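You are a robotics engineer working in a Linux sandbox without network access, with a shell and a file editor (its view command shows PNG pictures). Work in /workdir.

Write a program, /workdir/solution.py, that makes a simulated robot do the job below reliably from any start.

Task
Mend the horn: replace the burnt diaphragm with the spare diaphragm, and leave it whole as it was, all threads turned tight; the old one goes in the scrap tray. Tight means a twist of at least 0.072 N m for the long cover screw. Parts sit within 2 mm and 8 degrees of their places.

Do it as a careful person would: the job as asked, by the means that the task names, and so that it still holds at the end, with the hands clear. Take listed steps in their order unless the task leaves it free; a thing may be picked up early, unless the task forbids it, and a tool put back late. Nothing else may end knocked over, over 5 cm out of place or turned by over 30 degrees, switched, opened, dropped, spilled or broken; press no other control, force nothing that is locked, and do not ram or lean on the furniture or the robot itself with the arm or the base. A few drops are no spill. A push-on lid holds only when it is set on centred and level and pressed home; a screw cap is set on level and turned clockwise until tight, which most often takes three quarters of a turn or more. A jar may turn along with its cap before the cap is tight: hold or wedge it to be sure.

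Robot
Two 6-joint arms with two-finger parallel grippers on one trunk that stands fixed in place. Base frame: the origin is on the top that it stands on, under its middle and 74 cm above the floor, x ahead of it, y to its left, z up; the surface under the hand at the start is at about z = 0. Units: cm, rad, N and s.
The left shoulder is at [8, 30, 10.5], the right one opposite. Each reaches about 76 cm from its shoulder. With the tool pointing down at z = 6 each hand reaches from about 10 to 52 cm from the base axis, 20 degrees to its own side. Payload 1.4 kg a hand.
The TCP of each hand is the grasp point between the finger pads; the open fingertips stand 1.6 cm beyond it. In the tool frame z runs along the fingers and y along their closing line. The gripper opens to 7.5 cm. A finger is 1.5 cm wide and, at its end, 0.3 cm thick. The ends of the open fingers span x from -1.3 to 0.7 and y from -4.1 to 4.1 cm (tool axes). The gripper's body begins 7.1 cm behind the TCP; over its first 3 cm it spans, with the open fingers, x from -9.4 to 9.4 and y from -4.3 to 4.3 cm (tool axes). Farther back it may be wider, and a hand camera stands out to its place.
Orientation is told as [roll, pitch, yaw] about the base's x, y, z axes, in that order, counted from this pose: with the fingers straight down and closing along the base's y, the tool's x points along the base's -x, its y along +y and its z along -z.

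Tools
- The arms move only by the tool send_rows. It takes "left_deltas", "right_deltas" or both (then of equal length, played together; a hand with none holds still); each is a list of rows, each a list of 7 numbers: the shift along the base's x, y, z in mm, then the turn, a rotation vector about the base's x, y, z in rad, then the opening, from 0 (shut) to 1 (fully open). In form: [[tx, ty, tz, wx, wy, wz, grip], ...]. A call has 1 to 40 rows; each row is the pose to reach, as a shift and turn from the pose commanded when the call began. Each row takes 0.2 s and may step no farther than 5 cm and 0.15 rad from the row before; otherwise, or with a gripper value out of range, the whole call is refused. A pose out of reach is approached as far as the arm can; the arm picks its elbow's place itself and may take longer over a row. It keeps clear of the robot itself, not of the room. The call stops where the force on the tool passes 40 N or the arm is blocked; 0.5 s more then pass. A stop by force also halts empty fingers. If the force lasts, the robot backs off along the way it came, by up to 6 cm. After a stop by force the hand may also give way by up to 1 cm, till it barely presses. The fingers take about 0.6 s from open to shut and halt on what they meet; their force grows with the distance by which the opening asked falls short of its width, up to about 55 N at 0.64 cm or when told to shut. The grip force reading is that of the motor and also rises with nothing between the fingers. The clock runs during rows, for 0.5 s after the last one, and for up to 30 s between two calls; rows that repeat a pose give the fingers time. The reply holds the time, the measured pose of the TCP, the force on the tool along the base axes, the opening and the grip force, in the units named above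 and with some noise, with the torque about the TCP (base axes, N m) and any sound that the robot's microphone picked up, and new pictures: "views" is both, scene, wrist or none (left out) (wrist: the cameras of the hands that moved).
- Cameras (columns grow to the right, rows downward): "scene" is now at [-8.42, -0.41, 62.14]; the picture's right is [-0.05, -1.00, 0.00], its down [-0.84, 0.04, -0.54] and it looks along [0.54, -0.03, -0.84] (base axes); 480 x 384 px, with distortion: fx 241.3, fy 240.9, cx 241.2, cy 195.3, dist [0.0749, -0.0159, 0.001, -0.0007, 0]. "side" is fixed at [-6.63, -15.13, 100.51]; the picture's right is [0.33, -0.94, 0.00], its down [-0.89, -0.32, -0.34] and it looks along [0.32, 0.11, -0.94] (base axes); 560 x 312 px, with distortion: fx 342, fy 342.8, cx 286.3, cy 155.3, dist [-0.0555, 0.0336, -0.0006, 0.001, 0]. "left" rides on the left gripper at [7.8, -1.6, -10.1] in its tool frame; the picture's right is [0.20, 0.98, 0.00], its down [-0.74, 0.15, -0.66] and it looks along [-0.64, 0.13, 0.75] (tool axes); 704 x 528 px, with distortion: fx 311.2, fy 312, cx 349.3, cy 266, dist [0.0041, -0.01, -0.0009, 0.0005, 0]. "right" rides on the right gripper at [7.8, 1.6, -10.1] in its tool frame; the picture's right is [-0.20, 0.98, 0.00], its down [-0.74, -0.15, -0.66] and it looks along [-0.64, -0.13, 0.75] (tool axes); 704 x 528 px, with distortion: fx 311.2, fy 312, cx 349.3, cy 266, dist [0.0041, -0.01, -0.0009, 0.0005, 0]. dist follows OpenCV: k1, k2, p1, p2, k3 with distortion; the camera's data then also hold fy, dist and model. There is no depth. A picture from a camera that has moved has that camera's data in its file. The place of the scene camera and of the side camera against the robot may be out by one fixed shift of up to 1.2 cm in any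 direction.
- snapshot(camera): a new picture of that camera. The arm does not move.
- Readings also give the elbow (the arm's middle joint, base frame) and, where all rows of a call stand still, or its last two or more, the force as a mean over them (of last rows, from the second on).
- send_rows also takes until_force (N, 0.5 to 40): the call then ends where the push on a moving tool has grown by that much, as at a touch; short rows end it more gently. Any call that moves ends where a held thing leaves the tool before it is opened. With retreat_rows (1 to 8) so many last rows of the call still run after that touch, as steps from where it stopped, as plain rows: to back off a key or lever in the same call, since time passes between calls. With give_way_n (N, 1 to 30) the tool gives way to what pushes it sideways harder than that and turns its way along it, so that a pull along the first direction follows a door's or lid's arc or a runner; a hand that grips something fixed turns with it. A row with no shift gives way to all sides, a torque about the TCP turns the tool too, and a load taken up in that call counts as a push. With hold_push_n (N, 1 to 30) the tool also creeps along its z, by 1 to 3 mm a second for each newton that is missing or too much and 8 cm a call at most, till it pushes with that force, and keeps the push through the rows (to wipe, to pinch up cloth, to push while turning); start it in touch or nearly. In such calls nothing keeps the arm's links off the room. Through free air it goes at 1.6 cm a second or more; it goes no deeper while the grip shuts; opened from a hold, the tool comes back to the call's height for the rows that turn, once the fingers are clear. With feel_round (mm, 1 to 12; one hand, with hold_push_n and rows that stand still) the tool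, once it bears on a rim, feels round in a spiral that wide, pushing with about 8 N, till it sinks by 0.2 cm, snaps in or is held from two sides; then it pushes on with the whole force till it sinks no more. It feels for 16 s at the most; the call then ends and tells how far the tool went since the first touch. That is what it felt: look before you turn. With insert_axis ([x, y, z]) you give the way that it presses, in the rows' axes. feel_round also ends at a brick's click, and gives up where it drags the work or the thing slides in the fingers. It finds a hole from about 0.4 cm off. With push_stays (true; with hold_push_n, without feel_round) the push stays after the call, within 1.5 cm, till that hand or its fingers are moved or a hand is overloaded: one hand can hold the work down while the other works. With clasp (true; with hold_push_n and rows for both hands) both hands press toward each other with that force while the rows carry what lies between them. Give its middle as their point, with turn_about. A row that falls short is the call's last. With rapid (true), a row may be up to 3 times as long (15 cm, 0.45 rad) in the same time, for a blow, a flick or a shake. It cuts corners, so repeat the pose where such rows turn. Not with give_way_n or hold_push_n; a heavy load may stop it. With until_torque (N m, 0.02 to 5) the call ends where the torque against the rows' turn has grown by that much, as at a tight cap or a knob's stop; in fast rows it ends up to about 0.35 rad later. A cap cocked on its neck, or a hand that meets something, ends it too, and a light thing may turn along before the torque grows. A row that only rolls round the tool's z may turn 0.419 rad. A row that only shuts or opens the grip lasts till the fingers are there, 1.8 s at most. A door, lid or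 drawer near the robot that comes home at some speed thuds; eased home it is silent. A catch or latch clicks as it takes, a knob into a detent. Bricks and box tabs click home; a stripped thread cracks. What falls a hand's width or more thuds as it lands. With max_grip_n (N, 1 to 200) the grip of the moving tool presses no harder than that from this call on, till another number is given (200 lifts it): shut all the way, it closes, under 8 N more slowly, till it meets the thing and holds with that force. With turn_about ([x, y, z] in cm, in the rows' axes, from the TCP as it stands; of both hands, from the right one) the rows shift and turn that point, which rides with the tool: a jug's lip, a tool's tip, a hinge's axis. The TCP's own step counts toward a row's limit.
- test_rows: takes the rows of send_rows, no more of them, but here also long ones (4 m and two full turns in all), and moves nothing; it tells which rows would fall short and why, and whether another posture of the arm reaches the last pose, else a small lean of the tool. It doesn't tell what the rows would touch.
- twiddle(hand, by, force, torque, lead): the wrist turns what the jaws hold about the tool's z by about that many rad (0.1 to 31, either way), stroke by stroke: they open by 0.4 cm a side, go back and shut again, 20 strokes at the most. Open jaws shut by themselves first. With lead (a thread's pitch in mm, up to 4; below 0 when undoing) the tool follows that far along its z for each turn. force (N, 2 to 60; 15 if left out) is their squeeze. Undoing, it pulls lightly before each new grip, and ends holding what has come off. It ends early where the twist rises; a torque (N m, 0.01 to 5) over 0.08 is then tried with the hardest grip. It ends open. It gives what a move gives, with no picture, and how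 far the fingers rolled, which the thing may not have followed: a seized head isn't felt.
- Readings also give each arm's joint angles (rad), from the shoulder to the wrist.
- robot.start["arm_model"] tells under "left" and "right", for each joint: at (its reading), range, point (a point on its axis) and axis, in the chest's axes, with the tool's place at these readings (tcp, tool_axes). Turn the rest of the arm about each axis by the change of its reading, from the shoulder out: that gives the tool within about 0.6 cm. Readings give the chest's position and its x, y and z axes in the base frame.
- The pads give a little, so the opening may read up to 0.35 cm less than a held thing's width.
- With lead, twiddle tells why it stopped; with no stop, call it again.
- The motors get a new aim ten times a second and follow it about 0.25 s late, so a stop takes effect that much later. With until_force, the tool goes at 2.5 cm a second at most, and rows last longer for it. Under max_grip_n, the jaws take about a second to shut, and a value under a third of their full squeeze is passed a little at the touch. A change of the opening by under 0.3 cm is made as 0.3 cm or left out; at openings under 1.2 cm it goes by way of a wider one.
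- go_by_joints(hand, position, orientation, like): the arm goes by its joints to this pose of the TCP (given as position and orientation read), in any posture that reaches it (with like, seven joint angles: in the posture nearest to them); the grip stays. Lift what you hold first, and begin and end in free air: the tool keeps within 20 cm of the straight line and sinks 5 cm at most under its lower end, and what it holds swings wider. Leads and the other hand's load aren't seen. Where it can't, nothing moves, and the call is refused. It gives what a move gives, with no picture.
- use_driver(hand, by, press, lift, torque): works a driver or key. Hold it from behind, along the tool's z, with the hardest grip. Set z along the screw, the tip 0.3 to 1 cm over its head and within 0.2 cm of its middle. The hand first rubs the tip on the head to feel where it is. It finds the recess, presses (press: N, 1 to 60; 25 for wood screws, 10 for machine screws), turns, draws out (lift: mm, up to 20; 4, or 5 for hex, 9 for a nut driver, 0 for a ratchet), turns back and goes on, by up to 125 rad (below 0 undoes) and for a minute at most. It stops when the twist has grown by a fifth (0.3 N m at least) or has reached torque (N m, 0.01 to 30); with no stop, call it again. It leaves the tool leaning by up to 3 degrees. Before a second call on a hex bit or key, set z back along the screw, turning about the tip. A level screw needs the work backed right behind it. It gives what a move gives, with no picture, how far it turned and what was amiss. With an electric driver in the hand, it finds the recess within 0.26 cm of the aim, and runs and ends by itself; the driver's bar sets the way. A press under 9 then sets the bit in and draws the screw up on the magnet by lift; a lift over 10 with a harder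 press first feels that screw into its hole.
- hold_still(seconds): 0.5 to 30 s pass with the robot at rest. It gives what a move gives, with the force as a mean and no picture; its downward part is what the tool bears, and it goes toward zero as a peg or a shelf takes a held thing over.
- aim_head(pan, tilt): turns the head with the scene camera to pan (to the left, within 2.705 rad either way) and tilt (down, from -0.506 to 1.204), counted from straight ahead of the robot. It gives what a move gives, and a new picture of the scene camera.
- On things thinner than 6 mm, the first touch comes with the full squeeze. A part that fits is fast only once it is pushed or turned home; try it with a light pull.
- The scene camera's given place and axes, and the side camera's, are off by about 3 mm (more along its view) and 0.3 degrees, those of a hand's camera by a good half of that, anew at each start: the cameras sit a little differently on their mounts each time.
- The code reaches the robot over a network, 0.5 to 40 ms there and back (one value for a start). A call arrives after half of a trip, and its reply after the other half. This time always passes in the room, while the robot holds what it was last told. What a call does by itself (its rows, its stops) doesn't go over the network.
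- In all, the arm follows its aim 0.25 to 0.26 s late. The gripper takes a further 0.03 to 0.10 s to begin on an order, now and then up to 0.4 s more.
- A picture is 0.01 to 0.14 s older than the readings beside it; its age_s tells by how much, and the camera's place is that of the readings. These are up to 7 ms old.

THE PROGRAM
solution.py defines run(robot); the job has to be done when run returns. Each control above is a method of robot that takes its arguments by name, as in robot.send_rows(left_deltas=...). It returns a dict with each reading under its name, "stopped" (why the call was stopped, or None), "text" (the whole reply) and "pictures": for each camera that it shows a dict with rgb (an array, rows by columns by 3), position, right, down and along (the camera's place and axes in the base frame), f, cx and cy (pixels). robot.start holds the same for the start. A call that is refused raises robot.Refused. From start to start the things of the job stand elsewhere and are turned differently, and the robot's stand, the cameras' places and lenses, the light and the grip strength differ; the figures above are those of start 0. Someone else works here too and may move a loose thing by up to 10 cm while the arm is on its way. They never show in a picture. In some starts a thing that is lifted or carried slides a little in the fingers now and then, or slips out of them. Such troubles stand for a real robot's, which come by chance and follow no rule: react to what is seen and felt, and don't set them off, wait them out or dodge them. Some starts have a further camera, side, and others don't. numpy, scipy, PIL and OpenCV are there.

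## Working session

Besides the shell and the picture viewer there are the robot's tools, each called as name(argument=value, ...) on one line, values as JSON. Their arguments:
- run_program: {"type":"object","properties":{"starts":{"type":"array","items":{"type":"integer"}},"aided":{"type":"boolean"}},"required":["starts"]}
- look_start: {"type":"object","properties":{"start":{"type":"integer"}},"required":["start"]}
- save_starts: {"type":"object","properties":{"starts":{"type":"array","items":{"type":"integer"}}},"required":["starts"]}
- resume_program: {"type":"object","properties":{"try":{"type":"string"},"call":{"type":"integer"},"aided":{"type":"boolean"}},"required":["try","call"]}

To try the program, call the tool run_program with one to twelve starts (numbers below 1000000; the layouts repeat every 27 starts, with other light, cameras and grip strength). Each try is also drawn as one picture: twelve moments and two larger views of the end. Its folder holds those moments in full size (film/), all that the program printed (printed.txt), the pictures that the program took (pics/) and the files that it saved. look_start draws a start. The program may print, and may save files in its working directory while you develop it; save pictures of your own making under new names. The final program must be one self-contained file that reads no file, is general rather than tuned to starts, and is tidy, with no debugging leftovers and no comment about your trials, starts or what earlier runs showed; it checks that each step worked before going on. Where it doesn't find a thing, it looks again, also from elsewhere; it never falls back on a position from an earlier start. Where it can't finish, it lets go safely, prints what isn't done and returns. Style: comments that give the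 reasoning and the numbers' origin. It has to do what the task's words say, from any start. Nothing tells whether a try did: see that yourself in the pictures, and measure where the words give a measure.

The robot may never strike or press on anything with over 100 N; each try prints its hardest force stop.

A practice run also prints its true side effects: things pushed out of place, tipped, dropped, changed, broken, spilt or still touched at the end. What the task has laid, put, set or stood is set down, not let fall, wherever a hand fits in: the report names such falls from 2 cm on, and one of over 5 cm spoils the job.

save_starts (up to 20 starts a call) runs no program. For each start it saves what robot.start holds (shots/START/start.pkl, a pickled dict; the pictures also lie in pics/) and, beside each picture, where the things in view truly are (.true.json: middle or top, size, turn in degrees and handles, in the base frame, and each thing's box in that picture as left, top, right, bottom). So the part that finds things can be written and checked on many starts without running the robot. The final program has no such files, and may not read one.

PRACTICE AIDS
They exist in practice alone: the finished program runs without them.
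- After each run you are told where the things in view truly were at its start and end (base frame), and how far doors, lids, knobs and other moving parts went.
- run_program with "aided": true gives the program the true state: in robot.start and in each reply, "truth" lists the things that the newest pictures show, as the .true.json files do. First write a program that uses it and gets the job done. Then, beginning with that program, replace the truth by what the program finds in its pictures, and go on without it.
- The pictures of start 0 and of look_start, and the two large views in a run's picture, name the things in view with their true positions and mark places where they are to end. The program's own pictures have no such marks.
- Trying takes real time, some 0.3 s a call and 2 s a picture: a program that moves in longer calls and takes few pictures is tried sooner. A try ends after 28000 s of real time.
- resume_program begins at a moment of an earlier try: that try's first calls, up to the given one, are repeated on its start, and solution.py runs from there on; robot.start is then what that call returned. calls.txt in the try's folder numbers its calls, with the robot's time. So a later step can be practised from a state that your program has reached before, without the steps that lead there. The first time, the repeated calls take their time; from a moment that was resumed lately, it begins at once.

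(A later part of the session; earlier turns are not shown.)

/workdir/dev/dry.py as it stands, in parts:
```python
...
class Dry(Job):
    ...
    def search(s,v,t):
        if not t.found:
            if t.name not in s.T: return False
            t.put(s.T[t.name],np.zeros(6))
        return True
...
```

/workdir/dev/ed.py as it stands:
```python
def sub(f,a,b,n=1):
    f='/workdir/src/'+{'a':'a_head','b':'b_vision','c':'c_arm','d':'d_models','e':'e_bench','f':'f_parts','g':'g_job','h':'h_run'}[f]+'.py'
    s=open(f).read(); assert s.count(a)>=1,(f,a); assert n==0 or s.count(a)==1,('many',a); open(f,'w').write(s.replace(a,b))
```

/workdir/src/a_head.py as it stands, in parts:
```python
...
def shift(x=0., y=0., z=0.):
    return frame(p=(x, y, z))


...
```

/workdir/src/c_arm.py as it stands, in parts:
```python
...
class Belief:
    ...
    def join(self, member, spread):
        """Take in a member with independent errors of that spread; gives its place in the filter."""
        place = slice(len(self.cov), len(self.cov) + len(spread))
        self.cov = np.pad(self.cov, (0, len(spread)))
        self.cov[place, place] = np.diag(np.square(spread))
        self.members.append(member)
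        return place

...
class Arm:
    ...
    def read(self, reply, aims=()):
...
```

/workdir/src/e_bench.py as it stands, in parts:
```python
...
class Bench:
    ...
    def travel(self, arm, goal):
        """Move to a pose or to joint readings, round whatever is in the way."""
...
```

```bash
cd /workdir/dev && cat > /tmp/e2.py <<'EE'
from ed import sub
sub('g','''            self.travel(arm, driver.pose @ shift(x=-9) @ HOLD)
            for back in (4, 0, None):''','''            self.travel(arm, self.before_driver(7))
            for back in (3.5, 0, None):''')
sub('g','arm.go(driver.pose @ shift(x=-back) @ HOLD)','arm.go(self.before_driver(back))')
sub('g','arm.go(driver.pose @ shift(x=-9) @ HOLD)','arm.go(self.before_driver(7))')
sub('g','away = driver.pose @ shift(x=-9) @ HOLD','away = self.before_driver(7)')
sub('g','''    def take_driver(self):''','''    def before_driver(self, back):
        """The hand drawn back that far from its hold, and raised to keep its camera off the arm's shoulder."""
        return self.driver.pose @ shift(x=-back, z=.55 * back) @ HOLD

    def take_driver(self):''')
EE
PYTHONPATH=. python /tmp/e2.py; python dry.py 9 15 0 | cut -c1-150; cd ..; for s in 11 15 32; do grep -E "sits|comes_free|on_screw" runs/053_start$s/log.txt | sed 's/  */ /g; s/, 0.[34][05], [0-9.]*, [0-9.]*//' | cut -c3-90 | tr '\n' ';'; echo; done
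```

```text
9 7s rows 1997 r:spare h0.9 t0.6 sp2.0 >(12,-7) [1 views r tool block] >(31,35) >(26,47) >(29,18) l:spare h0.0 t0.6 sp2.4 l:ring h-0.0 t0.6 sp2.1 l:co
15 13s rows 1974 r:spare h0.5 t0.3 sp2.4 >(18,-2) >(35,39) >(17,-10) >(34,23) l:spare h0.5 t0.6 sp2.4 l:ring h0.0 t0.6 sp2.1 l:cover h0.0 t0.6 sp4.3
0 6s rows 1792 >(40,33) >(25,-7) >(39,18) l:spare h-1.3 t0.6 sp2.4 l:ring h0.0 t0.6 sp2.1 l:cover h0.0 t0.6 sp4.3
 on_screw(2) True [-0.05 -0.06 10.49]; on_screw(2) True [ 0.04 -0.04 10.73]; on_screw(0) True [ 0.05 -0.01 10.45]; on_screw(0) True [ 0.15 -0.06 10.7 ]; on_screw(1) True [-0.03 0. 10.43]; on_screw(1) True [ 0.02 0.05 10.71]; cover_comes_free() True [ 0.3 -0.7 17. -1.5 -1.9 0.1]; sits(spare diaphragm, 0.13) False [ 1. -1. -0.6 -0.3 0.2 -0.2]; sits(spare diaphragm, 0.13) False [ 1.2 -1.3 -0.6 -0.4 0.1 -0.6]; sits(spare diaphragm, 0.13) False [ 1.1 -0.7 0.7 -0.6 0. -0.2]; sits(spare diaphragm, 0.16) True [ 0.2 0.1 0.1 -0.1 0.3 0.6]; sits(ring, 0.13) True [ 0.9 0.1 0.3 0. -0. 0.1]; sits(ring, 0.16) True [ 0.9 -0.4 0.2 -0.1 0.1 0.1]; sits(cover, 0.16) True [ 0.4 0. -0.1 0. 0.2 -0.8]; on_screw(2) True [-0. -0.06 10.83]; on_screw(2) True [-0.04 -0. 10.31]; on_screw(0) True [ 0.03 -0.02 10.79]; on_screw(0) True [ 0.05 -0. 10.31]; on_screw(1) True [ 0.01 0.01 10.72]; on_screw(1) True [ 0.02 -0.03 10.34];
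 on_screw(2) True [-0.01 -0.07 10.47]; on_screw(2) True [ 0.06 -0.03 10.75]; on_screw(0) True [ 0.07 -0.01 10.47]; on_screw(0) True [ 0.16 0.01 10.75]; on_screw(1) True [ 0.02 0.01 10.47]; on_screw(1) True [ 0.05 -0.01 10.77]; cover_comes_free() True [ 0.5 0.7 15.1 -1.2 -1. 0.6]; sits(spare diaphragm, 0.13) False [ 0.5 -1.1 -0.5 0.3 0.1 0.1]; sits(spare diaphragm, 0.13) True [ 0.3 -0.7 -0.2 0.4 0.1 0. ]; sits(spare diaphragm, 0.16) True [-0.1 -0.4 0.1 0.4 0.1 1. ]; sits(ring, 0.13) True [ 0.1 0.2 0.5 0.5 -0.2 0.1]; sits(ring, 0.16) True [ 0.4 -0.3 0.3 0.1 0. 0.1]; sits(cover, 0.16) True [ 0.5 0.3 -0.3 0.2 0.2 0.3]; on_screw(2) True [ 0.03 -0.09 10.8 ]; on_screw(2) True [-0.01 -0.06 10.34]; on_screw(0) True [ 0.02 0.06 10.82]; on_screw(0) True [ 0.04 -0. 10.32]; on_screw(1) True [ 0.02 -0.02 10.86]; on_screw(1) True [-0.03 -0.07 10.37];
 on_screw(2) True [-0.05 -0.05 10.49]; on_screw(2) True [ 0.04 -0.05 10.75]; on_screw(0) True [ 0.04 -0.04 10.41]; on_screw(0) True [ 0.08 -0.08 10.7 ]; on_screw(1) True [-0.13 -0.04 10.51]; on_screw(1) True [-0. -0.08 10.76]; cover_comes_free() True [-0.6 0.3 14.7 -0.9 -0.8 0.3]; sits(spare diaphragm, 0.13) False [ 0.6 -1.3 -0.1 0.4 -0. 0.2]; sits(spare diaphragm, 0.13) False [ 0.7 -1.1 0.1 0.4 -0.3 0.3]; sits(spare diaphragm, 0.13) False [ 0.6 -1.2 -0. 0.5 -0.2 0.1]; sits(spare diaphragm, 0.16) True [ 0.2 -0.8 0.2 0.2 0.1 0.8]; sits(ring, 0.13) True [ 0.6 -0.6 0.2 0.1 0. -0.2]; sits(ring, 0.16) True [ 0.5 -0.9 0.3 0.1 0.2 -0.2]; sits(cover, 0.16) True [-0.5 -0. -0.2 0.3 0.2 0.2]; on_screw(2) True [ 0.02 -0.01 10.75]; on_screw(2) True [-0.06 -0.03 10.34]; on_screw(0) True [-0.01 -0.06 10.8 ]; on_screw(0) True [ 0. -0.06 10.3 ]; on_screw(1) True [-0.08 -0.06 10.88]; on_screw(1) True [-0.1 -0.04 10.35];
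```

run_program(starts=[36,0,8,12,14,16], aided=true)

```text
start 36: the program ran to its end; ended at 826 s after 498 calls; force stops 0; side effects: none; picture: runs/054_start36/film.png
truly, at the start (base frame, cm): spare diaphragm middle [40.1, -13.5, 0.8], turned -74.0 degrees; blue driver cover middle [28.2, -10.0, 9.8], turned -90.0 degrees; scrap top [28.8, 18.0, 0.4], turned -90.0 degrees; cross screwdriver middle [32.8, -46.6, 10.1], turned -29.0 degrees; scrap tray middle [28.8, 18.0, 1.5], turned -90.0 degrees; electric cross screwdriver middle [25.7, -42.5, 15.9], turned -29.0 degrees; tool block middle [29.2, -44.6, 3.5], turned -29.0 degrees; leaflet middle [57.0, -12.4, 13.3], turned -87.0 degrees; speaker horn middle [27.8, -10.0, 4.2], turned -90.0 degrees; pink packing pad middle [18.3, -28.0, 0.4], turned -90.0 degrees; spirit bottle middle [13.3, -38.0, 4.1], turned -91.0 degrees; screw block middle [16.8, 6.0, 1.3], turned -90.0 degrees
truly, at the end (base frame, cm): spare diaphragm middle [27.6, -10.2, 8.6], turned -93.0 degrees; blue driver cover middle [27.9, -10.2, 9.8], turned -93.0 degrees; long cover screw middle [31.6, -10.3, 9.0], turned 174.0 degrees; long cover screw middle [25.6, -6.5, 9.0], turned 122.0 degrees; burnt diaphragm middle [29.3, 17.7, 1.2], turned -57.0 degrees; scrap top [29.0, 17.9, 0.4], turned -90.0 degrees; electric cross screwdriver middle [25.7, -42.8, 15.9], turned -29.0 degrees; way bar (green end pushed in: it drives in; red: o middle [25.3, -43.1, 10.8], slid to 0.5 (shut -0.5, open 0.5); cross screwdriver middle [32.8, -46.6, 10.1], turned -29.0 degrees; electric cross screwdriver shaft middle [25.5, -42.6, 5.5], turned to 6455.5 degrees (shut 0.0, open 360.0); spirit bottle middle [13.3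, -38.0, 4.1], turned -91.0 degrees; pink packing pad middle [18.3, -28.0, 0.4], turned -90.0 degrees; tool block middle [29.2, -44.6, 3.5], turned -29.0 degrees; scrap tray middle [29.0, 17.9, 1.5], turned -90.0 degrees; speaker horn middle [27.6, -10.1, 4.2], turned -92.0 degrees; screw block middle [16.8, 6.0, 1.3], turned -90.0 degrees
truly, parts that move: way bar (green end pushed in: it drives in; red: o slides from -5 (shut) to 5 (open) mm: -5 at the start, -5 to 5 on the way, 5 at the end; electric cross screwdriver shaft turns from 0 (shut) to 360 (open) degrees: 0.1 at the start, 0.1 to 12327.9 on the way, 6455.5 at the end
=== DONE call 498 t 826.3 real 1264
X 0 M 0 pick False 0 seat False 0 sink 6 run_driver 6 hunt 0

start 0: the program ran to its end; ended at 764 s after 467 calls; force stops 0; side effects: none; picture: runs/054_start0/film.png
truly, at the start (base frame, cm): spare diaphragm middle [18.2, -11.6, 0.8], turned 173.0 degrees; blue driver cover middle [38.2, -10.0, 9.8], turned -90.0 degrees; scrap top [38.8, 18.0, 0.4], turned -90.0 degrees; way bar (green end pushed in: it drives in; red: o middle [43.6, -42.7, 10.8], slid to -0.5 (shut -0.5, open 0.5); electric cross screwdriver middle [43.6, -43.1, 15.9], turned -13.0 degrees; electric cross screwdriver shaft middle [43.5, -43.2, 5.5], turned to 0.1 degrees (shut 0.0, open 360.0); scrap tray middle [38.8, 18.0, 1.5], turned -90.0 degrees; pink packing pad middle [28.3, -28.0, 0.4], turned -90.0 degrees; tool block middle [47.6, -44.2, 3.5], turned -13.0 degrees; cross screwdriver middle [51.6, -45.1, 10.1], turned -13.0 degrees; spirit bottle middle [23.3, -38.0, 4.1], turned -91.0 degrees; speaker horn middle [37.8, -10.0, 4.2], turned -90.0 degrees; leaflet middle [58.5, -14.1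, 13.3], turned -89.0 degrees; screw block middle [26.8, 6.0, 1.3], turned -90.0 degrees
truly, at the end (base frame, cm): spare diaphragm middle [37.6, -10.0, 8.6], turned -91.0 degrees; blue driver cover middle [38.1, -10.1, 9.8], turned -91.0 degrees; long cover screw middle [41.7, -10.2, 9.0], turned -3.0 degrees; long cover screw middle [35.6, -6.5, 9.0], turned -85.0 degrees; long cover screw middle [35.5, -13.6, 9.0], turned 9.0 degrees; burnt diaphragm middle [38.8, 18.0, 1.2], turned -57.0 degrees; scrap top [38.8, 18.0, 0.4], turned -90.0 degrees; spirit bottle middle [23.3, -38.0, 4.1], turned -91.0 degrees; electric cross screwdriver middle [43.7, -43.6, 15.9], turned -13.0 degrees; pink packing pad middle [28.3, -28.0, 0.4], turned -90.0 degrees; way bar (green end pushed in: it drives in; red: o middle [43.6, -44.0, 10.8], slid to 0.5 (shut -0.5, open 0.5); electric cross screwdriver shaft middle [43.8, -43.4, 5.5], turned to 7214.5 degrees (shut 0.0, open 360.0); scrap tray middle [38.8, 18.0, 1.5], turned -90.0 degrees; speaker horn middle [37.6, -10.1, 4.2], turned -91.0 degrees; cross screwdriver middle [52.1, -45.3, 10.1], turned -13.0 degrees; screw block middle [26.8, 6.0, 1.3], turned -90.0 degrees
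truly, parts that move: way bar (green end pushed in: it drives in; red: o slides from -5 (shut) to 5 (open) mm: -5 at the start, -5 to 5 on the way, 5 at the end; electric cross screwdriver shaft turns from 0 (shut) to 360 (open) degrees: 0.1 at the start, 0.1 to 13197.1 on the way, 7214.5 at the end
=== DONE call 467 t 763.9 real 1245
X 1 M 0 pick False 0 seat False 0 sink 6 run_driver 6 hunt 0

start 8: the program ran to its end; ended at 491 s after 299 calls; force stops 0; side effects: hn drivers power is still touched; picture: runs/054_start8/film.png
truly, at the start (base frame, cm): spare diaphragm middle [13.0, -17.1, 0.8], turned 150.0 degrees; blue driver cover middle [33.2, -10.0, 9.8], turned -90.0 degrees; long cover screw middle [36.9, -10.0, 9.0], turned -90.0 degrees; scrap top [33.8, 18.0, 0.4], turned -90.0 degrees; way bar (green end pushed in: it drives in; red: o middle [38.1, -37.8, 10.8], slid to -0.5 (shut -0.5, open 0.5); speaker horn middle [32.8, -10.0, 4.2], turned -90.0 degrees; scrap tray middle [33.8, 18.0, 1.5], turned -90.0 degrees; electric cross screwdriver middle [38.1, -38.2, 15.9], turned -3.0 degrees; electric cross screwdriver shaft middle [38.0, -38.3, 5.5], turned to 0.1 degrees (shut 0.0, open 360.0); cross screwdriver middle [46.3, -38.9, 10.1], turned -3.0 degrees; tool block middle [42.2, -38.6, 3.5], turned -3.0 degrees; pink packing pad middle [23.3, -28.0, 0.4], turned -90.0 degrees; leaflet middle [56.2, -8.6, 13.3], turned -96.0 degrees; screw block middle [21.8, 6.0, 1.3], turned -90.0 degrees
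truly, at the end (base frame, cm): spare diaphragm middle [32.8, -10.0, 8.6], turned -89.0 degrees; clamping ring middle [36.5, 45.2, 0.5], turned -2.0 degrees; blue driver cover middle [32.1, 34.9, 2.0], turned -25.0 degrees; long cover screw middle [33.6, 38.2, 1.7], turned 61.0 degrees; long cover screw middle [34.3, 31.1, 1.7], turned -90.0 degrees; burnt diaphragm middle [34.3, 18.0, 1.2], turned -57.0 degrees; scrap top [34.0, 17.9, 0.4], turned -90.0 degrees; electric cross screwdriver middle [18.2, -42.1, 27.2], turned -43.0 degrees; way bar (green end pushed in: it drives in; red: o middle [17.9, -41.0, 22.3], slid to -0.5 (shut -0.5, open 0.5); electric cross screwdriver shaft middle [16.8, -40.5, 17.1], turned to 13726.8 degrees (shut 0.0, open 360.0); spirit bottle middle [18.3, -38.0, 4.1], turned -91.0 degrees; scrap tray middle [34.0, 17.9, 1.5], turned -90.0 degrees; pink packing pad middle [23.3, -28.0, 0.4], turned -90.0 degrees; cross screwdriver middle [46.3, -38.9, 10.1], turned -3.0 degrees; tool block middle [42.2, -38.6, 3.5], turned -3.0 degrees; screw block middle [21.8, 6.0, 1.3], turned -90.0 degrees
truly, parts that move: way bar (green end pushed in: it drives in; red: o slides from -5 (shut) to 5 (open) mm: -5 at the start, -5 to -5 on the way, -5 at the end; electric cross screwdriver shaft turns from 0 (shut) to 360 (open) degrees: 0.1 at the start, 0.1 to 13726.8 on the way, 13726.8 at the end
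   !! STOPPED 288 send_rows stopped in row 19 (left hand): the held thing left the tool; the commanded pose is now the measured one
the spare diaphragm slipped out of the left hand; looking for it
FAILED put in the spare diaphragm GiveUp('the spare diaphragm is nowhere to be seen')
['main_', '<lambda>', 'persist', 'inspect', 'hunt']
X 1 M 1 pick False 0 seat False 0 sink 3 run_driver 3 hunt 1

start 12: the program ran to its end; ended at 959 s after 601 calls; force stops 0; side effects: none; picture: runs/054_start12/film.png
truly, at the start (base frame, cm): spare diaphragm middle [15.5, 0.4, 0.8], turned 167.0 degrees; blue driver cover middle [33.2, 5.0, 9.8], turned -90.0 degrees; scrap top [33.8, 33.0, 0.4], turned -90.0 degrees; scrap tray middle [33.8, 33.0, 1.5], turned -90.0 degrees; way bar (green end pushed in: it drives in; red: o middle [37.8, -27.2, 10.8], slid to -0.5 (shut -0.5, open 0.5); electric cross screwdriver middle [37.8, -27.7, 15.9], turned -17.0 degrees; tool block middle [41.6, -29.2, 3.5], turned -19.0 degrees; cross screwdriver middle [45.5, -30.5, 10.1], turned -19.0 degrees; spirit bottle middle [18.3, -23.0, 4.1], turned -91.0 degrees; screw block middle [21.8, 21.0, 1.3], turned -90.0 degrees; speaker horn middle [32.8, 5.0, 4.2], turned -90.0 degrees; pink packing pad middle [23.3, -13.0, 0.4], turned -90.0 degrees; leaflet middle [56.9, 3.8, 13.3], turned -105.0 degrees
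truly, at the end (base frame, cm): spare diaphragm middle [32.8, 5.0, 8.6], turned -90.0 degrees; blue driver cover middle [33.2, 5.0, 9.8], turned -89.0 degrees; long cover screw middle [36.8, 4.9, 9.0], turned -47.0 degrees; long cover screw middle [30.7, 8.5, 9.0], turned 131.0 degrees; long cover screw middle [30.7, 1.4, 9.0], turned -79.0 degrees; burnt diaphragm middle [34.0, 33.3, 1.2], turned -31.0 degrees; scrap top [33.8, 33.0, 0.4], turned -90.0 degrees; electric cross screwdriver middle [37.4, -27.6, 15.9], turned -17.0 degrees; way bar (green end pushed in: it drives in; red: o middle [37.3, -28.1, 10.9], slid to 0.5 (shut -0.5, open 0.5); spirit bottle middle [18.3, -23.0, 4.1], turned -91.0 degrees; electric cross screwdriver shaft middle [37.5, -27.7, 5.5], turned to 8082.1 degrees (shut 0.0, open 360.0); cross screwdriver middle [45.5, -30.5, 10.1], turned -19.0 degrees; screw block middle [21.8, 21.0, 1.3], turned -90.0 degrees; scrap tray middle [33.8, 33.0, 1.5], turned -90.0 degrees; tool block middle [41.6, -29.2, 3.5], turned -19.0 degrees; pink packing pad middle [23.3, -13.0, 0.4], turned -90.0 degrees
truly, parts that move: way bar (green end pushed in: it drives in; red: o slides from -5 (shut) to 5 (open) mm: -5 at the start, -5 to 5 on the way, 5 at the end; electric cross screwdriver shaft turns from 0 (shut) to 360 (open) degrees: 0.1 at the start, 0.1 to 14770.5 on the way, 8082.1 at the end
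=== DONE call 601 t 959.2 real 1462
X 1 M 3 pick False 1 seat False 1 sink 6 run_driver 6 hunt 0

start 14: the program ran to its end; ended at 894 s after 542 calls; force stops 0; side effects: none; picture: runs/054_start14/film.png
truly, at the start (base frame, cm): spare diaphragm middle [34.8, -19.6, 0.8], turned 153.0 degrees; blue driver cover middle [33.2, -5.0, 9.8], turned -90.0 degrees; scrap top [33.8, 23.0, 0.4], turned -90.0 degrees; scrap tray middle [33.8, 23.0, 1.5], turned -90.0 degrees; way bar (green end pushed in: it drives in; red: o middle [38.9, -36.6, 10.8], slid to -0.5 (shut -0.5, open 0.5); electric cross screwdriver middle [38.7, -37.1, 15.9], turned -24.0 degrees; electric cross screwdriver shaft middle [38.6, -37.1, 5.5], turned to 0.1 degrees (shut 0.0, open 360.0); tool block middle [42.4, -38.9, 3.5], turned -24.0 degrees; pink packing pad middle [23.3, -23.0, 0.4], turned -90.0 degrees; cross screwdriver middle [46.2, -40.6, 10.1], turned -24.0 degrees; speaker horn middle [32.8, -5.0, 4.2], turned -90.0 degrees; spirit bottle middle [18.3, -33.0, 4.1], turned -91.0 degrees; screw block middle [21.8, 11.0, 1.3], turned -90.0 degrees; leaflet middle [58.5, -2.3, 13.3], turned -92.0 degrees
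truly, at the end (base frame, cm): spare diaphragm middle [32.7, -5.1, 8.6], turned -90.0 degrees; blue driver cover middle [33.1, -5.0, 9.8], turned -91.0 degrees; long cover screw middle [36.7, -5.2, 9.0], turned 14.0 degrees; long cover screw middle [30.7, -1.5, 9.0], turned -78.0 degrees; burnt diaphragm middle [33.9, 23.1, 1.2], turned -48.0 degrees; scrap top [33.8, 23.0, 0.4], turned -90.0 degrees; electric cross screwdriver middle [38.6, -37.3, 15.9], turned -23.0 degrees; way bar (green end pushed in: it drives in; red: o middle [38.4, -37.7, 10.8], slid to 0.5 (shut -0.5, open 0.5); spirit bottle middle [18.3, -33.0, 4.1], turned -91.0 degrees; electric cross screwdriver shaft middle [38.6, -37.2, 5.5], turned to 7604.2 degrees (shut 0.0, open 360.0); pink packing pad middle [23.3, -23.0, 0.4], turned -90.0 degrees; scrap tray middle [33.8, 23.0, 1.5], turned -90.0 degrees; cross screwdriver middle [46.2, -40.6, 10.1], turned -24.0 degrees; tool block middle [42.4, -38.9, 3.5], turned -24.0 degrees; screw block middle [21.8, 11.0, 1.3], turned -90.0 degrees; speaker horn middle [32.6, -5.1, 4.2], turned -91.0 degrees
truly, parts that move: way bar (green end pushed in: it drives in; red: o slides from -5 (shut) to 5 (open) mm: -5 at the start, -5 to 5 on the way, 5 at the end; electric cross screwdriver shaft turns from 0 (shut) to 360 (open) degrees: 0.1 at the start, 0.1 to 13525.7 on the way, 7604.2 at the end
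=== DONE call 542 t 893.9 real 1402
X 1 M 0 pick False 1 seat False 1 sink 6 run_driver 6 hunt 0

start 16: the program ran to its end; ended at 862 s after 525 calls; force stops 0; side effects: none; picture: runs/054_start16/film.png
truly, at the start (base frame, cm): spare diaphragm middle [35.8, -28.8, 0.8], turned 104.0 degrees; blue driver cover middle [38.2, -10.0, 9.8], turned -90.0 degrees; scrap top [38.8, 18.0, 0.4], turned -90.0 degrees; scrap tray middle [38.8, 18.0, 1.5], turned -90.0 degrees; pink packing pad middle [28.3, -28.0, 0.4], turned -90.0 degrees; cross screwdriver middle [44.9, -45.7, 10.1], turned 10.0 degrees; way bar (green end pushed in: it drives in; red: o middle [36.6, -46.5, 10.8], slid to -0.5 (shut -0.5, open 0.5); electric cross screwdriver middle [36.7, -47.0, 15.9], turned 10.0 degrees; tool block middle [40.8, -46.4, 3.5], turned 10.0 degrees; electric cross screwdriver shaft middle [36.7, -47.1, 5.5], turned to 0.1 degrees (shut 0.0, open 360.0); spirit bottle middle [23.3, -38.0, 4.1], turned -91.0 degrees; speaker horn middle [37.8, -10.0, 4.2], turned -90.0 degrees; screw block middle [26.8, 6.0, 1.3], turned -90.0 degrees; leaflet middle [65.6, -8.9, 13.3], turned -97.0 degrees
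truly, at the end (base frame, cm): spare diaphragm middle [37.6, -10.0, 8.6], turned -90.0 degrees; blue driver cover middle [38.1, -10.0, 9.8], turned -92.0 degrees; long cover screw middle [41.7, -10.2, 9.0], turned 146.0 degrees; long cover screw middle [35.6, -6.4, 9.0], turned 45.0 degrees; long cover screw middle [35.4, -13.5, 9.0], turned 70.0 degrees; burnt diaphragm middle [38.9, 18.0, 1.2], turned -58.0 degrees; scrap top [38.8, 18.0, 0.4], turned -90.0 degrees; electric cross screwdriver middle [36.6, -47.4, 15.9], turned 10.0 degrees; spirit bottle middle [23.3, -38.0, 4.1], turned -91.0 degrees; pink packing pad middle [28.3, -28.0, 0.4], turned -90.0 degrees; way bar (green end pushed in: it drives in; red: o middle [36.7, -47.7, 10.8], slid to 0.5 (shut -0.5, open 0.5); cross screwdriver middle [44.9, -45.7, 10.1], turned 10.0 degrees; electric cross screwdriver shaft middle [36.6, -47.1, 5.5], turned to 8732.0 degrees (shut 0.0, open 360.0); scrap tray middle [38.8, 18.0, 1.5], turned -90.0 degrees; speaker horn middle [37.6, -10.0, 4.2], turned -92.0 degrees; tool block middle [40.8, -46.4, 3.5], turned 10.0 degrees
truly, parts that move: way bar (green end pushed in: it drives in; red: o slides from -5 (shut) to 5 (open) mm: -5 at the start, -5 to 5 on the way, 5 at the end; electric cross screwdriver shaft turns from 0 (shut) to 360 (open) degrees: 0.1 at the start, 0.1 to 14614.7 on the way, 8732 at the end
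=== DONE call 525 t 862.3 real 1393
X 0 M 0 pick False 0 seat False 0 sink 8 run_driver 6 hunt 0
```

```bash
cd /workdir && cat > dev/lb.sh <<'EE'
# usage: lb.sh RUN pattern before after : brief log round the first match
f=/workdir/runs/$1/log.txt; n=$(grep -n -E -- "$2" $f | sed -n "${5:-1}p" | cut -d: -f1)
sed -n "$((n-$3)),$((n+$4))p" $f | sed 's/ sd \[[^]]*\]//; s/  */ /g; s/ F \[[^]]*\]//; s/diaphragm/d/; s/step //; s/ mm yaw/ y/; s/\[ /[/g; s/\. \]/]/g' | cut -c1-${W:-150}
EE
bash dev/lb.sh 054_start8 STOPPED 8 3; echo; bash dev/lb.sh 054_start12 "seat False" 13 22; echo;  bash dev/lb.sh 054_start14 "seat False" 13 22
```

```text
 . 279 l spare d 0.77/119 [0. 0.1 -0.1 0.1 -0.1 0] ERR [-2.3 -1.2 3.2] y 0 tilt 0
 = left.settle([17.32 -10.26 2.81], (0.15,0.15,0.10), 0.03) True at [17.26 -10.4 2.91] w 7.45 calls 1
 = left.grip(0) None at [17.26 -10.45 2.94] w 5.34 calls 3
 = left.dip(3) 0.18 at [17.36 -10.89 5.78] w 5.34 calls 3
 . 287 l spare d 0.92/119 [0.4 -2.2 0.3 -0.2 0.2 3.6] ERR [-2.1 -0.9 4.4] y -0 tilt 4
 < pick True
 > seat(spare d) #287 t455
 > line_up(spare d) #287 t455
 !! STOPPED 288 send_rows stopped in row 19 (left hand): the held thing left the tool; the commanded pose is now the measured one
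 ## 288 stopped in row 19 (left hand): the held thing left the tool; the commanded pose is now the measured one
the spare d slipped out of the left hand; looking for it
> recover(spare d) #288 t461

 . 356 l horn 0.99/178 [0.1 0.1 -0. 0. -0. -0] ERR [-6.1 -7.7 -0.2] y -2 tilt 0
 = sits(ring, 0.13) False [0.9 -1. 2.2 0.4 0.1 -0]
 = left.settle([31.84 4.74 11.15], (0.06,0.06,0.10), 0.02, [0.79 0.01 2.12]) False at [31.98 4.6 11.39] w 5.33 calls 3
 . 360 l ring 0.79/138 [-0. 0.1 -0. 0.8 0.7 -0] ERR [-6.3 -7.1 0.7] y -11 tilt 1
 . 360 l horn 0.99/179 [0.2 0.3 -0.1 0. -0. 0] ERR [-6.1 -7.7 -0.2] y -2 tilt 0
 = sits(ring, 0.13) False [1.5 -1.5 2. 0.7 0.3 0]
 = left.settle([31.82 4.77 11.14], (0.06,0.06,0.10), 0.02, [0.8 0.01 2.11]) False at [31.97 4.58 11.28] w 5.33 calls 3
 = left.grip(7.50) None at [31.95 4.55 11.33] w 7.50 calls 1
 = left.dip(3) -0.23 at [31.82 4.69 14.52] w 7.50 calls 3
 . 368 l horn 0.96/98 [0.1 -0.5 0.5 -0.1 -0.1 -0] ERR [-6. -7.7 -0.2] y -2 tilt 0
 . 368 l ring 0.80/167 [1.5 -2.1 1.4 2. 1.3 -0] ERR [-6.3 -7.8 0.2] y -11 tilt 3
 = left.grip(7.50) None at [31.81 4.69 14.44] w 7.50 calls 1
 = sits(ring, 0.16) False [1.5 -2. 1.3 1.9 1.3 0]
 < seat False
< install False
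> inspect(horn, left) #369 t614
 . 371 l horn 1.00/182 [-0.4 0.6 -0.1 0. -0.1 -0] ERR [-6. -7.6 -0.2] y -2 tilt 0
> install(ring) #371 t617
 > pick(ring, left h-0.90 t0.60) #371 t617
 = left.grip(7.50) None at [31.64 5.04 16.24] w 7.50 calls 1
 . 374 l horn 1.00/85 [1. -0. 0.2 -0.1 -0.1 0.1] ERR [-6. -7.7 -0.2] y -2 tilt 0
 . 374 l ring 0.74/157 [0.3 0.4 0. 0.1 0.1 0] ERR [-6.2 -7.6 0.2] y -11 tilt 3
 . 376 l horn 1.00/117 [-0.6 -0.6 -0.1 -0. 0. -0.1] ERR [-6.1 -7.7 -0.2] y -2 tilt 0
 . 376 l ring 0.76/164 [-0.2 -0.1 0.1 0. -0. -0] ERR [-6.2 -7.6 0.2] y -11 tilt 3
 . 378 l horn 0.97/171 [-0.9 -0.2 -0.3 0. 0.1 -0.1] ERR [-6.1 -7.7 -0.2] y -2 tilt 0
 . 378 l ring 0.82/172 [-0.2 -0.1 -0. -0.1 -0. -0] ERR [-6.3 -7.7 0.2] y -11 tilt 3
 = left.settle([32.02 4.51 11.44], (0.15,0.15,0.10), 0.03) True at [32.04 4.46 11.48] w 7.50 calls 1
 = left.grip(0) None at [32.07 4.47 11.49] w 5.32 calls 3
 = left.dip(3) -0.10 at [31.93 4.62 14.51] w 5.32 calls 3
 . 386 l ring 0.80/153 [0.5 -0.3 0.3 -0.1 -0.1 -0] ERR [-5. -7.4 1.2] y -11 tilt 3
 . 386 l horn 0.96/117 [0.3 0.1 0.2 -0.1 0. -0] ERR [-6.1 -7.7 -0.2] y -2 tilt 0
 < pick True
 > seat(ring) #386 t638
 > line_up(ring) #386 t638
 . 388 l ring 0.80/152 [-0.3 0.5 0.2 0.3 0. -0] ERR [-5.6 -7.1 1] y -10 tilt 8
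 . 388 l horn 1.00/98 [0.1 0.1 0. -0.1 0. 0] ERR [-6.1 -7.8 -0.2] y -2 tilt 0

 . 318 l horn 0.98/169 [0.3 0.3 -0.1 0. -0.1 0] ERR [-3.3 -0.4 -0.3] y 0 tilt 0
 = sits(ring, 0.13) False [0.3 -0.9 1.4 1.9 1.1 0.1]
 = left.settle([32.15 -4.55 11.12], (0.06,0.06,0.10), 0.02, [0.81 0.02 2.07]) False at [32.25 -4.71 11.39] w 5.32 calls 3
 . 322 l ring 0.77/136 [0.1 -0.1 -0. 0.3 0.1 -0] ERR [-2.9 0.3 0.8] y -7 tilt 1
 . 322 l horn 0.99/173 [0.5 0. 0.4 -0. -0.1 0] ERR [-3.3 -0.3 -0.3] y 0 tilt 0
 = sits(ring, 0.13) False [0.7 -1.3 1.8 1.3 0.5 0.2]
 = left.settle([32.13 -4.53 11.12], (0.06,0.06,0.10), 0.02, [0.8 0.02 2.08]) False at [32.23 -4.73 11.31] w 5.32 calls 3
 = left.grip(7.50) None at [32.21 -4.75 11.34] w 7.52 calls 1
 = left.dip(3) 0.10 at [32.1 -4.62 14.19] w 7.52 calls 3
 . 330 l horn 0.98/103 [0.1 -0.7 1. -0.2 -0.1 -0.1] ERR [-3.3 -0.3 -0.3] y 0 tilt 0
 . 330 l ring 0.79/170 [0.6 -1.6 1.5 1.9 1.6 -0] ERR [-3.2 0.1 0.2] y -7 tilt 2
 = left.grip(7.50) None at [32.1 -4.57 14.06] w 7.52 calls 1
 = sits(ring, 0.16) False [0.6 -1.6 1.5 1.9 1.6 0.2]
 < seat False
< install False
> inspect(horn, left) #331 t569
 . 333 l horn 0.99/141 [-0.8 1.3 -1.4 0.2 0.1 -0] ERR [-3.3 -0.2 -0.3] y 0 tilt 0
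> install(ring) #333 t573
 > pick(ring, left h-0.93 t0.60) #333 t573
 = left.grip(7.50) None at [31.87 -4.29 16.18] w 7.52 calls 1
 . 336 l horn 1.00/84 [0.5 -0.9 1. -0.2 -0.1 0] ERR [-3.3 -0.2 -0.3] y 0 tilt 0
 . 336 l ring 0.68/144 [0.3 -0.2 -0.2 0. 0.1 0] ERR [-3.1 0. 0.1] y -7 tilt 2
 . 338 l horn 0.98/110 [0.2 0.3 -0.2 -0. 0. -0] ERR [-3.3 -0.2 -0.3] y 0 tilt 0
 . 338 l ring 0.74/159 [0.1 0.1 -0.1 -0. -0. 0] ERR [-3. 0. 0.1] y -7 tilt 2
 . 340 l horn 0.99/172 [-0.1 0.1 -0.4 0.1 0. 0] ERR [-3.3 -0.2 -0.3] y 0 tilt 0
 . 340 l ring 0.74/156 [0. -0. -0.1 -0. -0.1 -0] ERR [-3. 0. 0.1] y -7 tilt 2
 = left.settle([32.25 -4.71 11.43], (0.15,0.15,0.10), 0.03) True at [32.18 -4.64 11.39] w 7.52 calls 1
 = left.grip(0) None at [32.23 -4.72 11.56] w 5.32 calls 2
 = left.dip(3) -0.16 at [32.16 -4.64 14.72] w 5.32 calls 3
 . 347 l ring 0.69/133 [-0. -0.2 0.6 -0.1 -0.3 -0] ERR [-2.9 -0.5 0.9] y -7 tilt 2
 . 347 l horn 0.98/112 [-0.1 -0.4 0.6 -0.1 -0.1 -0.1] ERR [-3.3 -0.2 -0.3] y 0 tilt 0
 < pick True
 > seat(ring) #347 t593
 > line_up(ring) #347 t593
 . 349 l ring 0.67/130 [-0.2 0.2 0.2 -0. 0.1 -0] ERR [-2.2 0. 0.6] y -6 tilt 7
 . 349 l horn 1.00/97 [0.3 0.3 -0.1 -0. 0. 0] ERR [-3.3 -0.2 -0.3] y 0 tilt 0
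```

```bash
cd /workdir && cat > dev/seatstat.py <<'EE'
import sys,re,glob
for d in sys.argv[1:]:
    L=open(d+'/log.txt').read().split('\n'); s=''
    for i,l in enumerate(L):
        if '< line_up' in l and 'dip' in L[i+1]:
            st=[x for x in L[:i] if 'settle' in x][-1]; n=0
            for x in L[i-1::-1]:
                if '> line_up' in x: break
                n+='settle' in x
            g=lambda x:[float(v) for v in re.search(r' at \[([^]]*)\]',x).group(1).split()]
            dd=[round((b-a)*10,1) for a,b in zip(g(st),g(L[i+1]))]
            s+='\n  n%d dip%s'%(n,dd)
        m=re.search(r'sits\((\w+).*0\.(1\d)\) (\w)\w+ \[(.*)\]',l)
        if m: v=m.group(4).split(); s+=' %s%s%s(%s)'%(m.group(1)[0],'!' if m.group(2)=='16' else '',m.group(3),','.join(v[:3]))
    print(d[5:],s)
EE
python dev/seatstat.py runs/05[34]_*; bash dev/lb.sh 054_start12 "pick False" 5 0;  bash dev/lb.sh 054_start14 "pick False" 5 0; bash dev/lb.sh 054_start0 "^ *X " 2 3
```

```text
053_start11 
  n2 dip[0.6, -0.3, -7.6] sF(1.,-1.,-0.6) sF(1.2,-1.3,-0.6) sF(1.1,-0.7,0.7) s!T(0.2,0.1,0.1)
  n1 dip[0.4, -0.1, -5.4] rT(0.9,0.1,0.3) r!T(0.9,-0.4,0.2) c!T(0.4,0.,-0.1)
053_start15 
  n2 dip[0.6, -0.6, -7.5] sF(0.5,-1.1,-0.5) sT(0.3,-0.7,-0.2) s!T(-0.1,-0.4,0.1)
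  n1 dip[0.3, -0.5, -4.6] rT(0.1,0.2,0.5) r!T(0.4,-0.3,0.3) c!T(0.5,0.3,-0.3)
053_start32 
  n1 dip[0.0, -0.5, -8.0] sF(0.6,-1.3,-0.1) sF(0.7,-1.1,0.1) sF(0.6,-1.2,-0.) s!T(0.2,-0.8,0.2)
  n1 dip[0.3, -0.3, -5.4] rT(0.6,-0.6,0.2) r!T(0.5,-0.9,0.3) c!T(-0.5,-0.,-0.2)
053_start36 
054_start0 
  n1 dip[0.3, -0.2, -7.2] sT(0.9,-0.2,0.5) s!T(-0.1,0.2,0.2)
  n1 dip[-0.1, 0.1, -4.2] rT(-0.3,0.7,0.5) r!T(-0.1,0.6,0.6) c!T(0.5,0.1,0.2)
054_start12 
  n1 dip[0.4, 0.0, -7.0] sF(1.1,-1.,-0.2) sT(0.7,-0.6,-0.3) s!T(0.,0.1,0.1)
  n1 dip[0.3, -0.4, -3.2] rF(0.4,-1.,1.1) rF(0.9,-1.,2.2) rF(1.5,-1.5,2.) r!F(1.5,-2.,1.3)
  n1 dip[0.5, -0.2, -5.4] rT(0.1,-0.1,0.2) r!T(-0.1,0.,0.6) c!T(0.1,0.2,-0.2)
054_start14 
  n1 dip[0.3, -0.7, -5.8] sT(-0.1,-0.6,0.5) s!T(-0.4,-0.7,0.3)
  n1 dip[0.0, -0.5, -4.7] rF(-0.1,-0.9,1.4) rF(0.3,-0.9,1.4) rF(0.7,-1.3,1.8) r!F(0.6,-1.6,1.5)
  n1 dip[0.4, -0.4, -4.5] rT(0.8,-0.4,0.5) r!T(0.9,-0.4,0.6) c!T(0.2,0.5,-0.1)
054_start16 
  n1 dip[0.4, -0.5, -6.7] sT(0.4,-0.3,-0.1) s!T(0.5,0.2,0.1)
  n1 dip[0.0, -0.1, -3.7] rF(0.9,-0.9,0.2) rF(1.,-1.3,0.2) rF(1.2,-1.2,0.2) r!T(1.3,-0.4,0.6) c!T(0.7,0.,-0.)
054_start36 
  n1 dip[-0.2, -0.1, -5.3] sF(-0.6,-0.6,1.2) sT(-0.4,-0.4,0.4) s!T(-0.3,-0.6,0.3)
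  n1 dip[-0.5, -0.8, -5.4] rF(0.1,-1.4,0.2) rT(-0.,-1.1,0.5) r!T(-0.3,-1.4,0.4) c!T(-0.8,-0.3,0.1)
054_start8 
 . 235 l burnt d 0.55/47 [0.4 0.3 -0.1 -0. 0. 0.3] ERR [-5.8 -7.6 0.3] y -2 tilt 0
 . 237 l horn 0.94/180 [0.1 0.2 -0.1 0.1 0. 0] ERR [-6. -7.9 -0.3] y -2 tilt 0
 X 237 l burnt d 0.44/38 [0.1 0. -0.2 -0. 0. 0.1] ERR [-5.8 -7.6 0.3] y -2 tilt 0
 = left.dip(3) -0.04 at [31.74 4.64 13.71] w 7.50 calls 2
 = left.grip(7.50) None at [31.75 4.64 13.7 ] w 7.50 calls 1
 < pick False
 = right.grip(7.50) None at [34.96 -19.46 7.58] w 7.52 calls 1
 . 20 r spare d 0.89/139 [-2.1 -0.7 0.8 -0.1 0.3 0] ERR [-2.4 -2.3 -1.8] y 2 tilt 0
 X 22 r spare d 0.00/0 [-0. 0. 0.1 0. 0. -0] ERR [-25.4 76.7 -1.8] y 5 tilt 0
 = right.dip(3) 0.06 at [35.16 -19.46 7.53] w 7.52 calls 3
 = right.grip(7.50) None at [35.15 -19.46 7.5 ] w 7.52 calls 1
 < pick False
 = left.grip(0) None at [36.6 -9.54 10.23] w 5.48 calls 3
 = left.dip(3) -0.08 at [36.6 -9.5 13.26] w 5.48 calls 3
 X 205 l burnt d 0.46/39 [0.1 0.8 -0.1 1.2 1.5 -1.5] ERR [-6.7 -0.3 0.8] y 0 tilt 4
 . 205 l horn 0.98/171 [-0.6 -1. 0.8 -0. -0. -0.1] ERR [-7.8 0.5 -0.5] y -0 tilt 0
 < pick True
 > inspect(scrap tray, left) #205 t342
```

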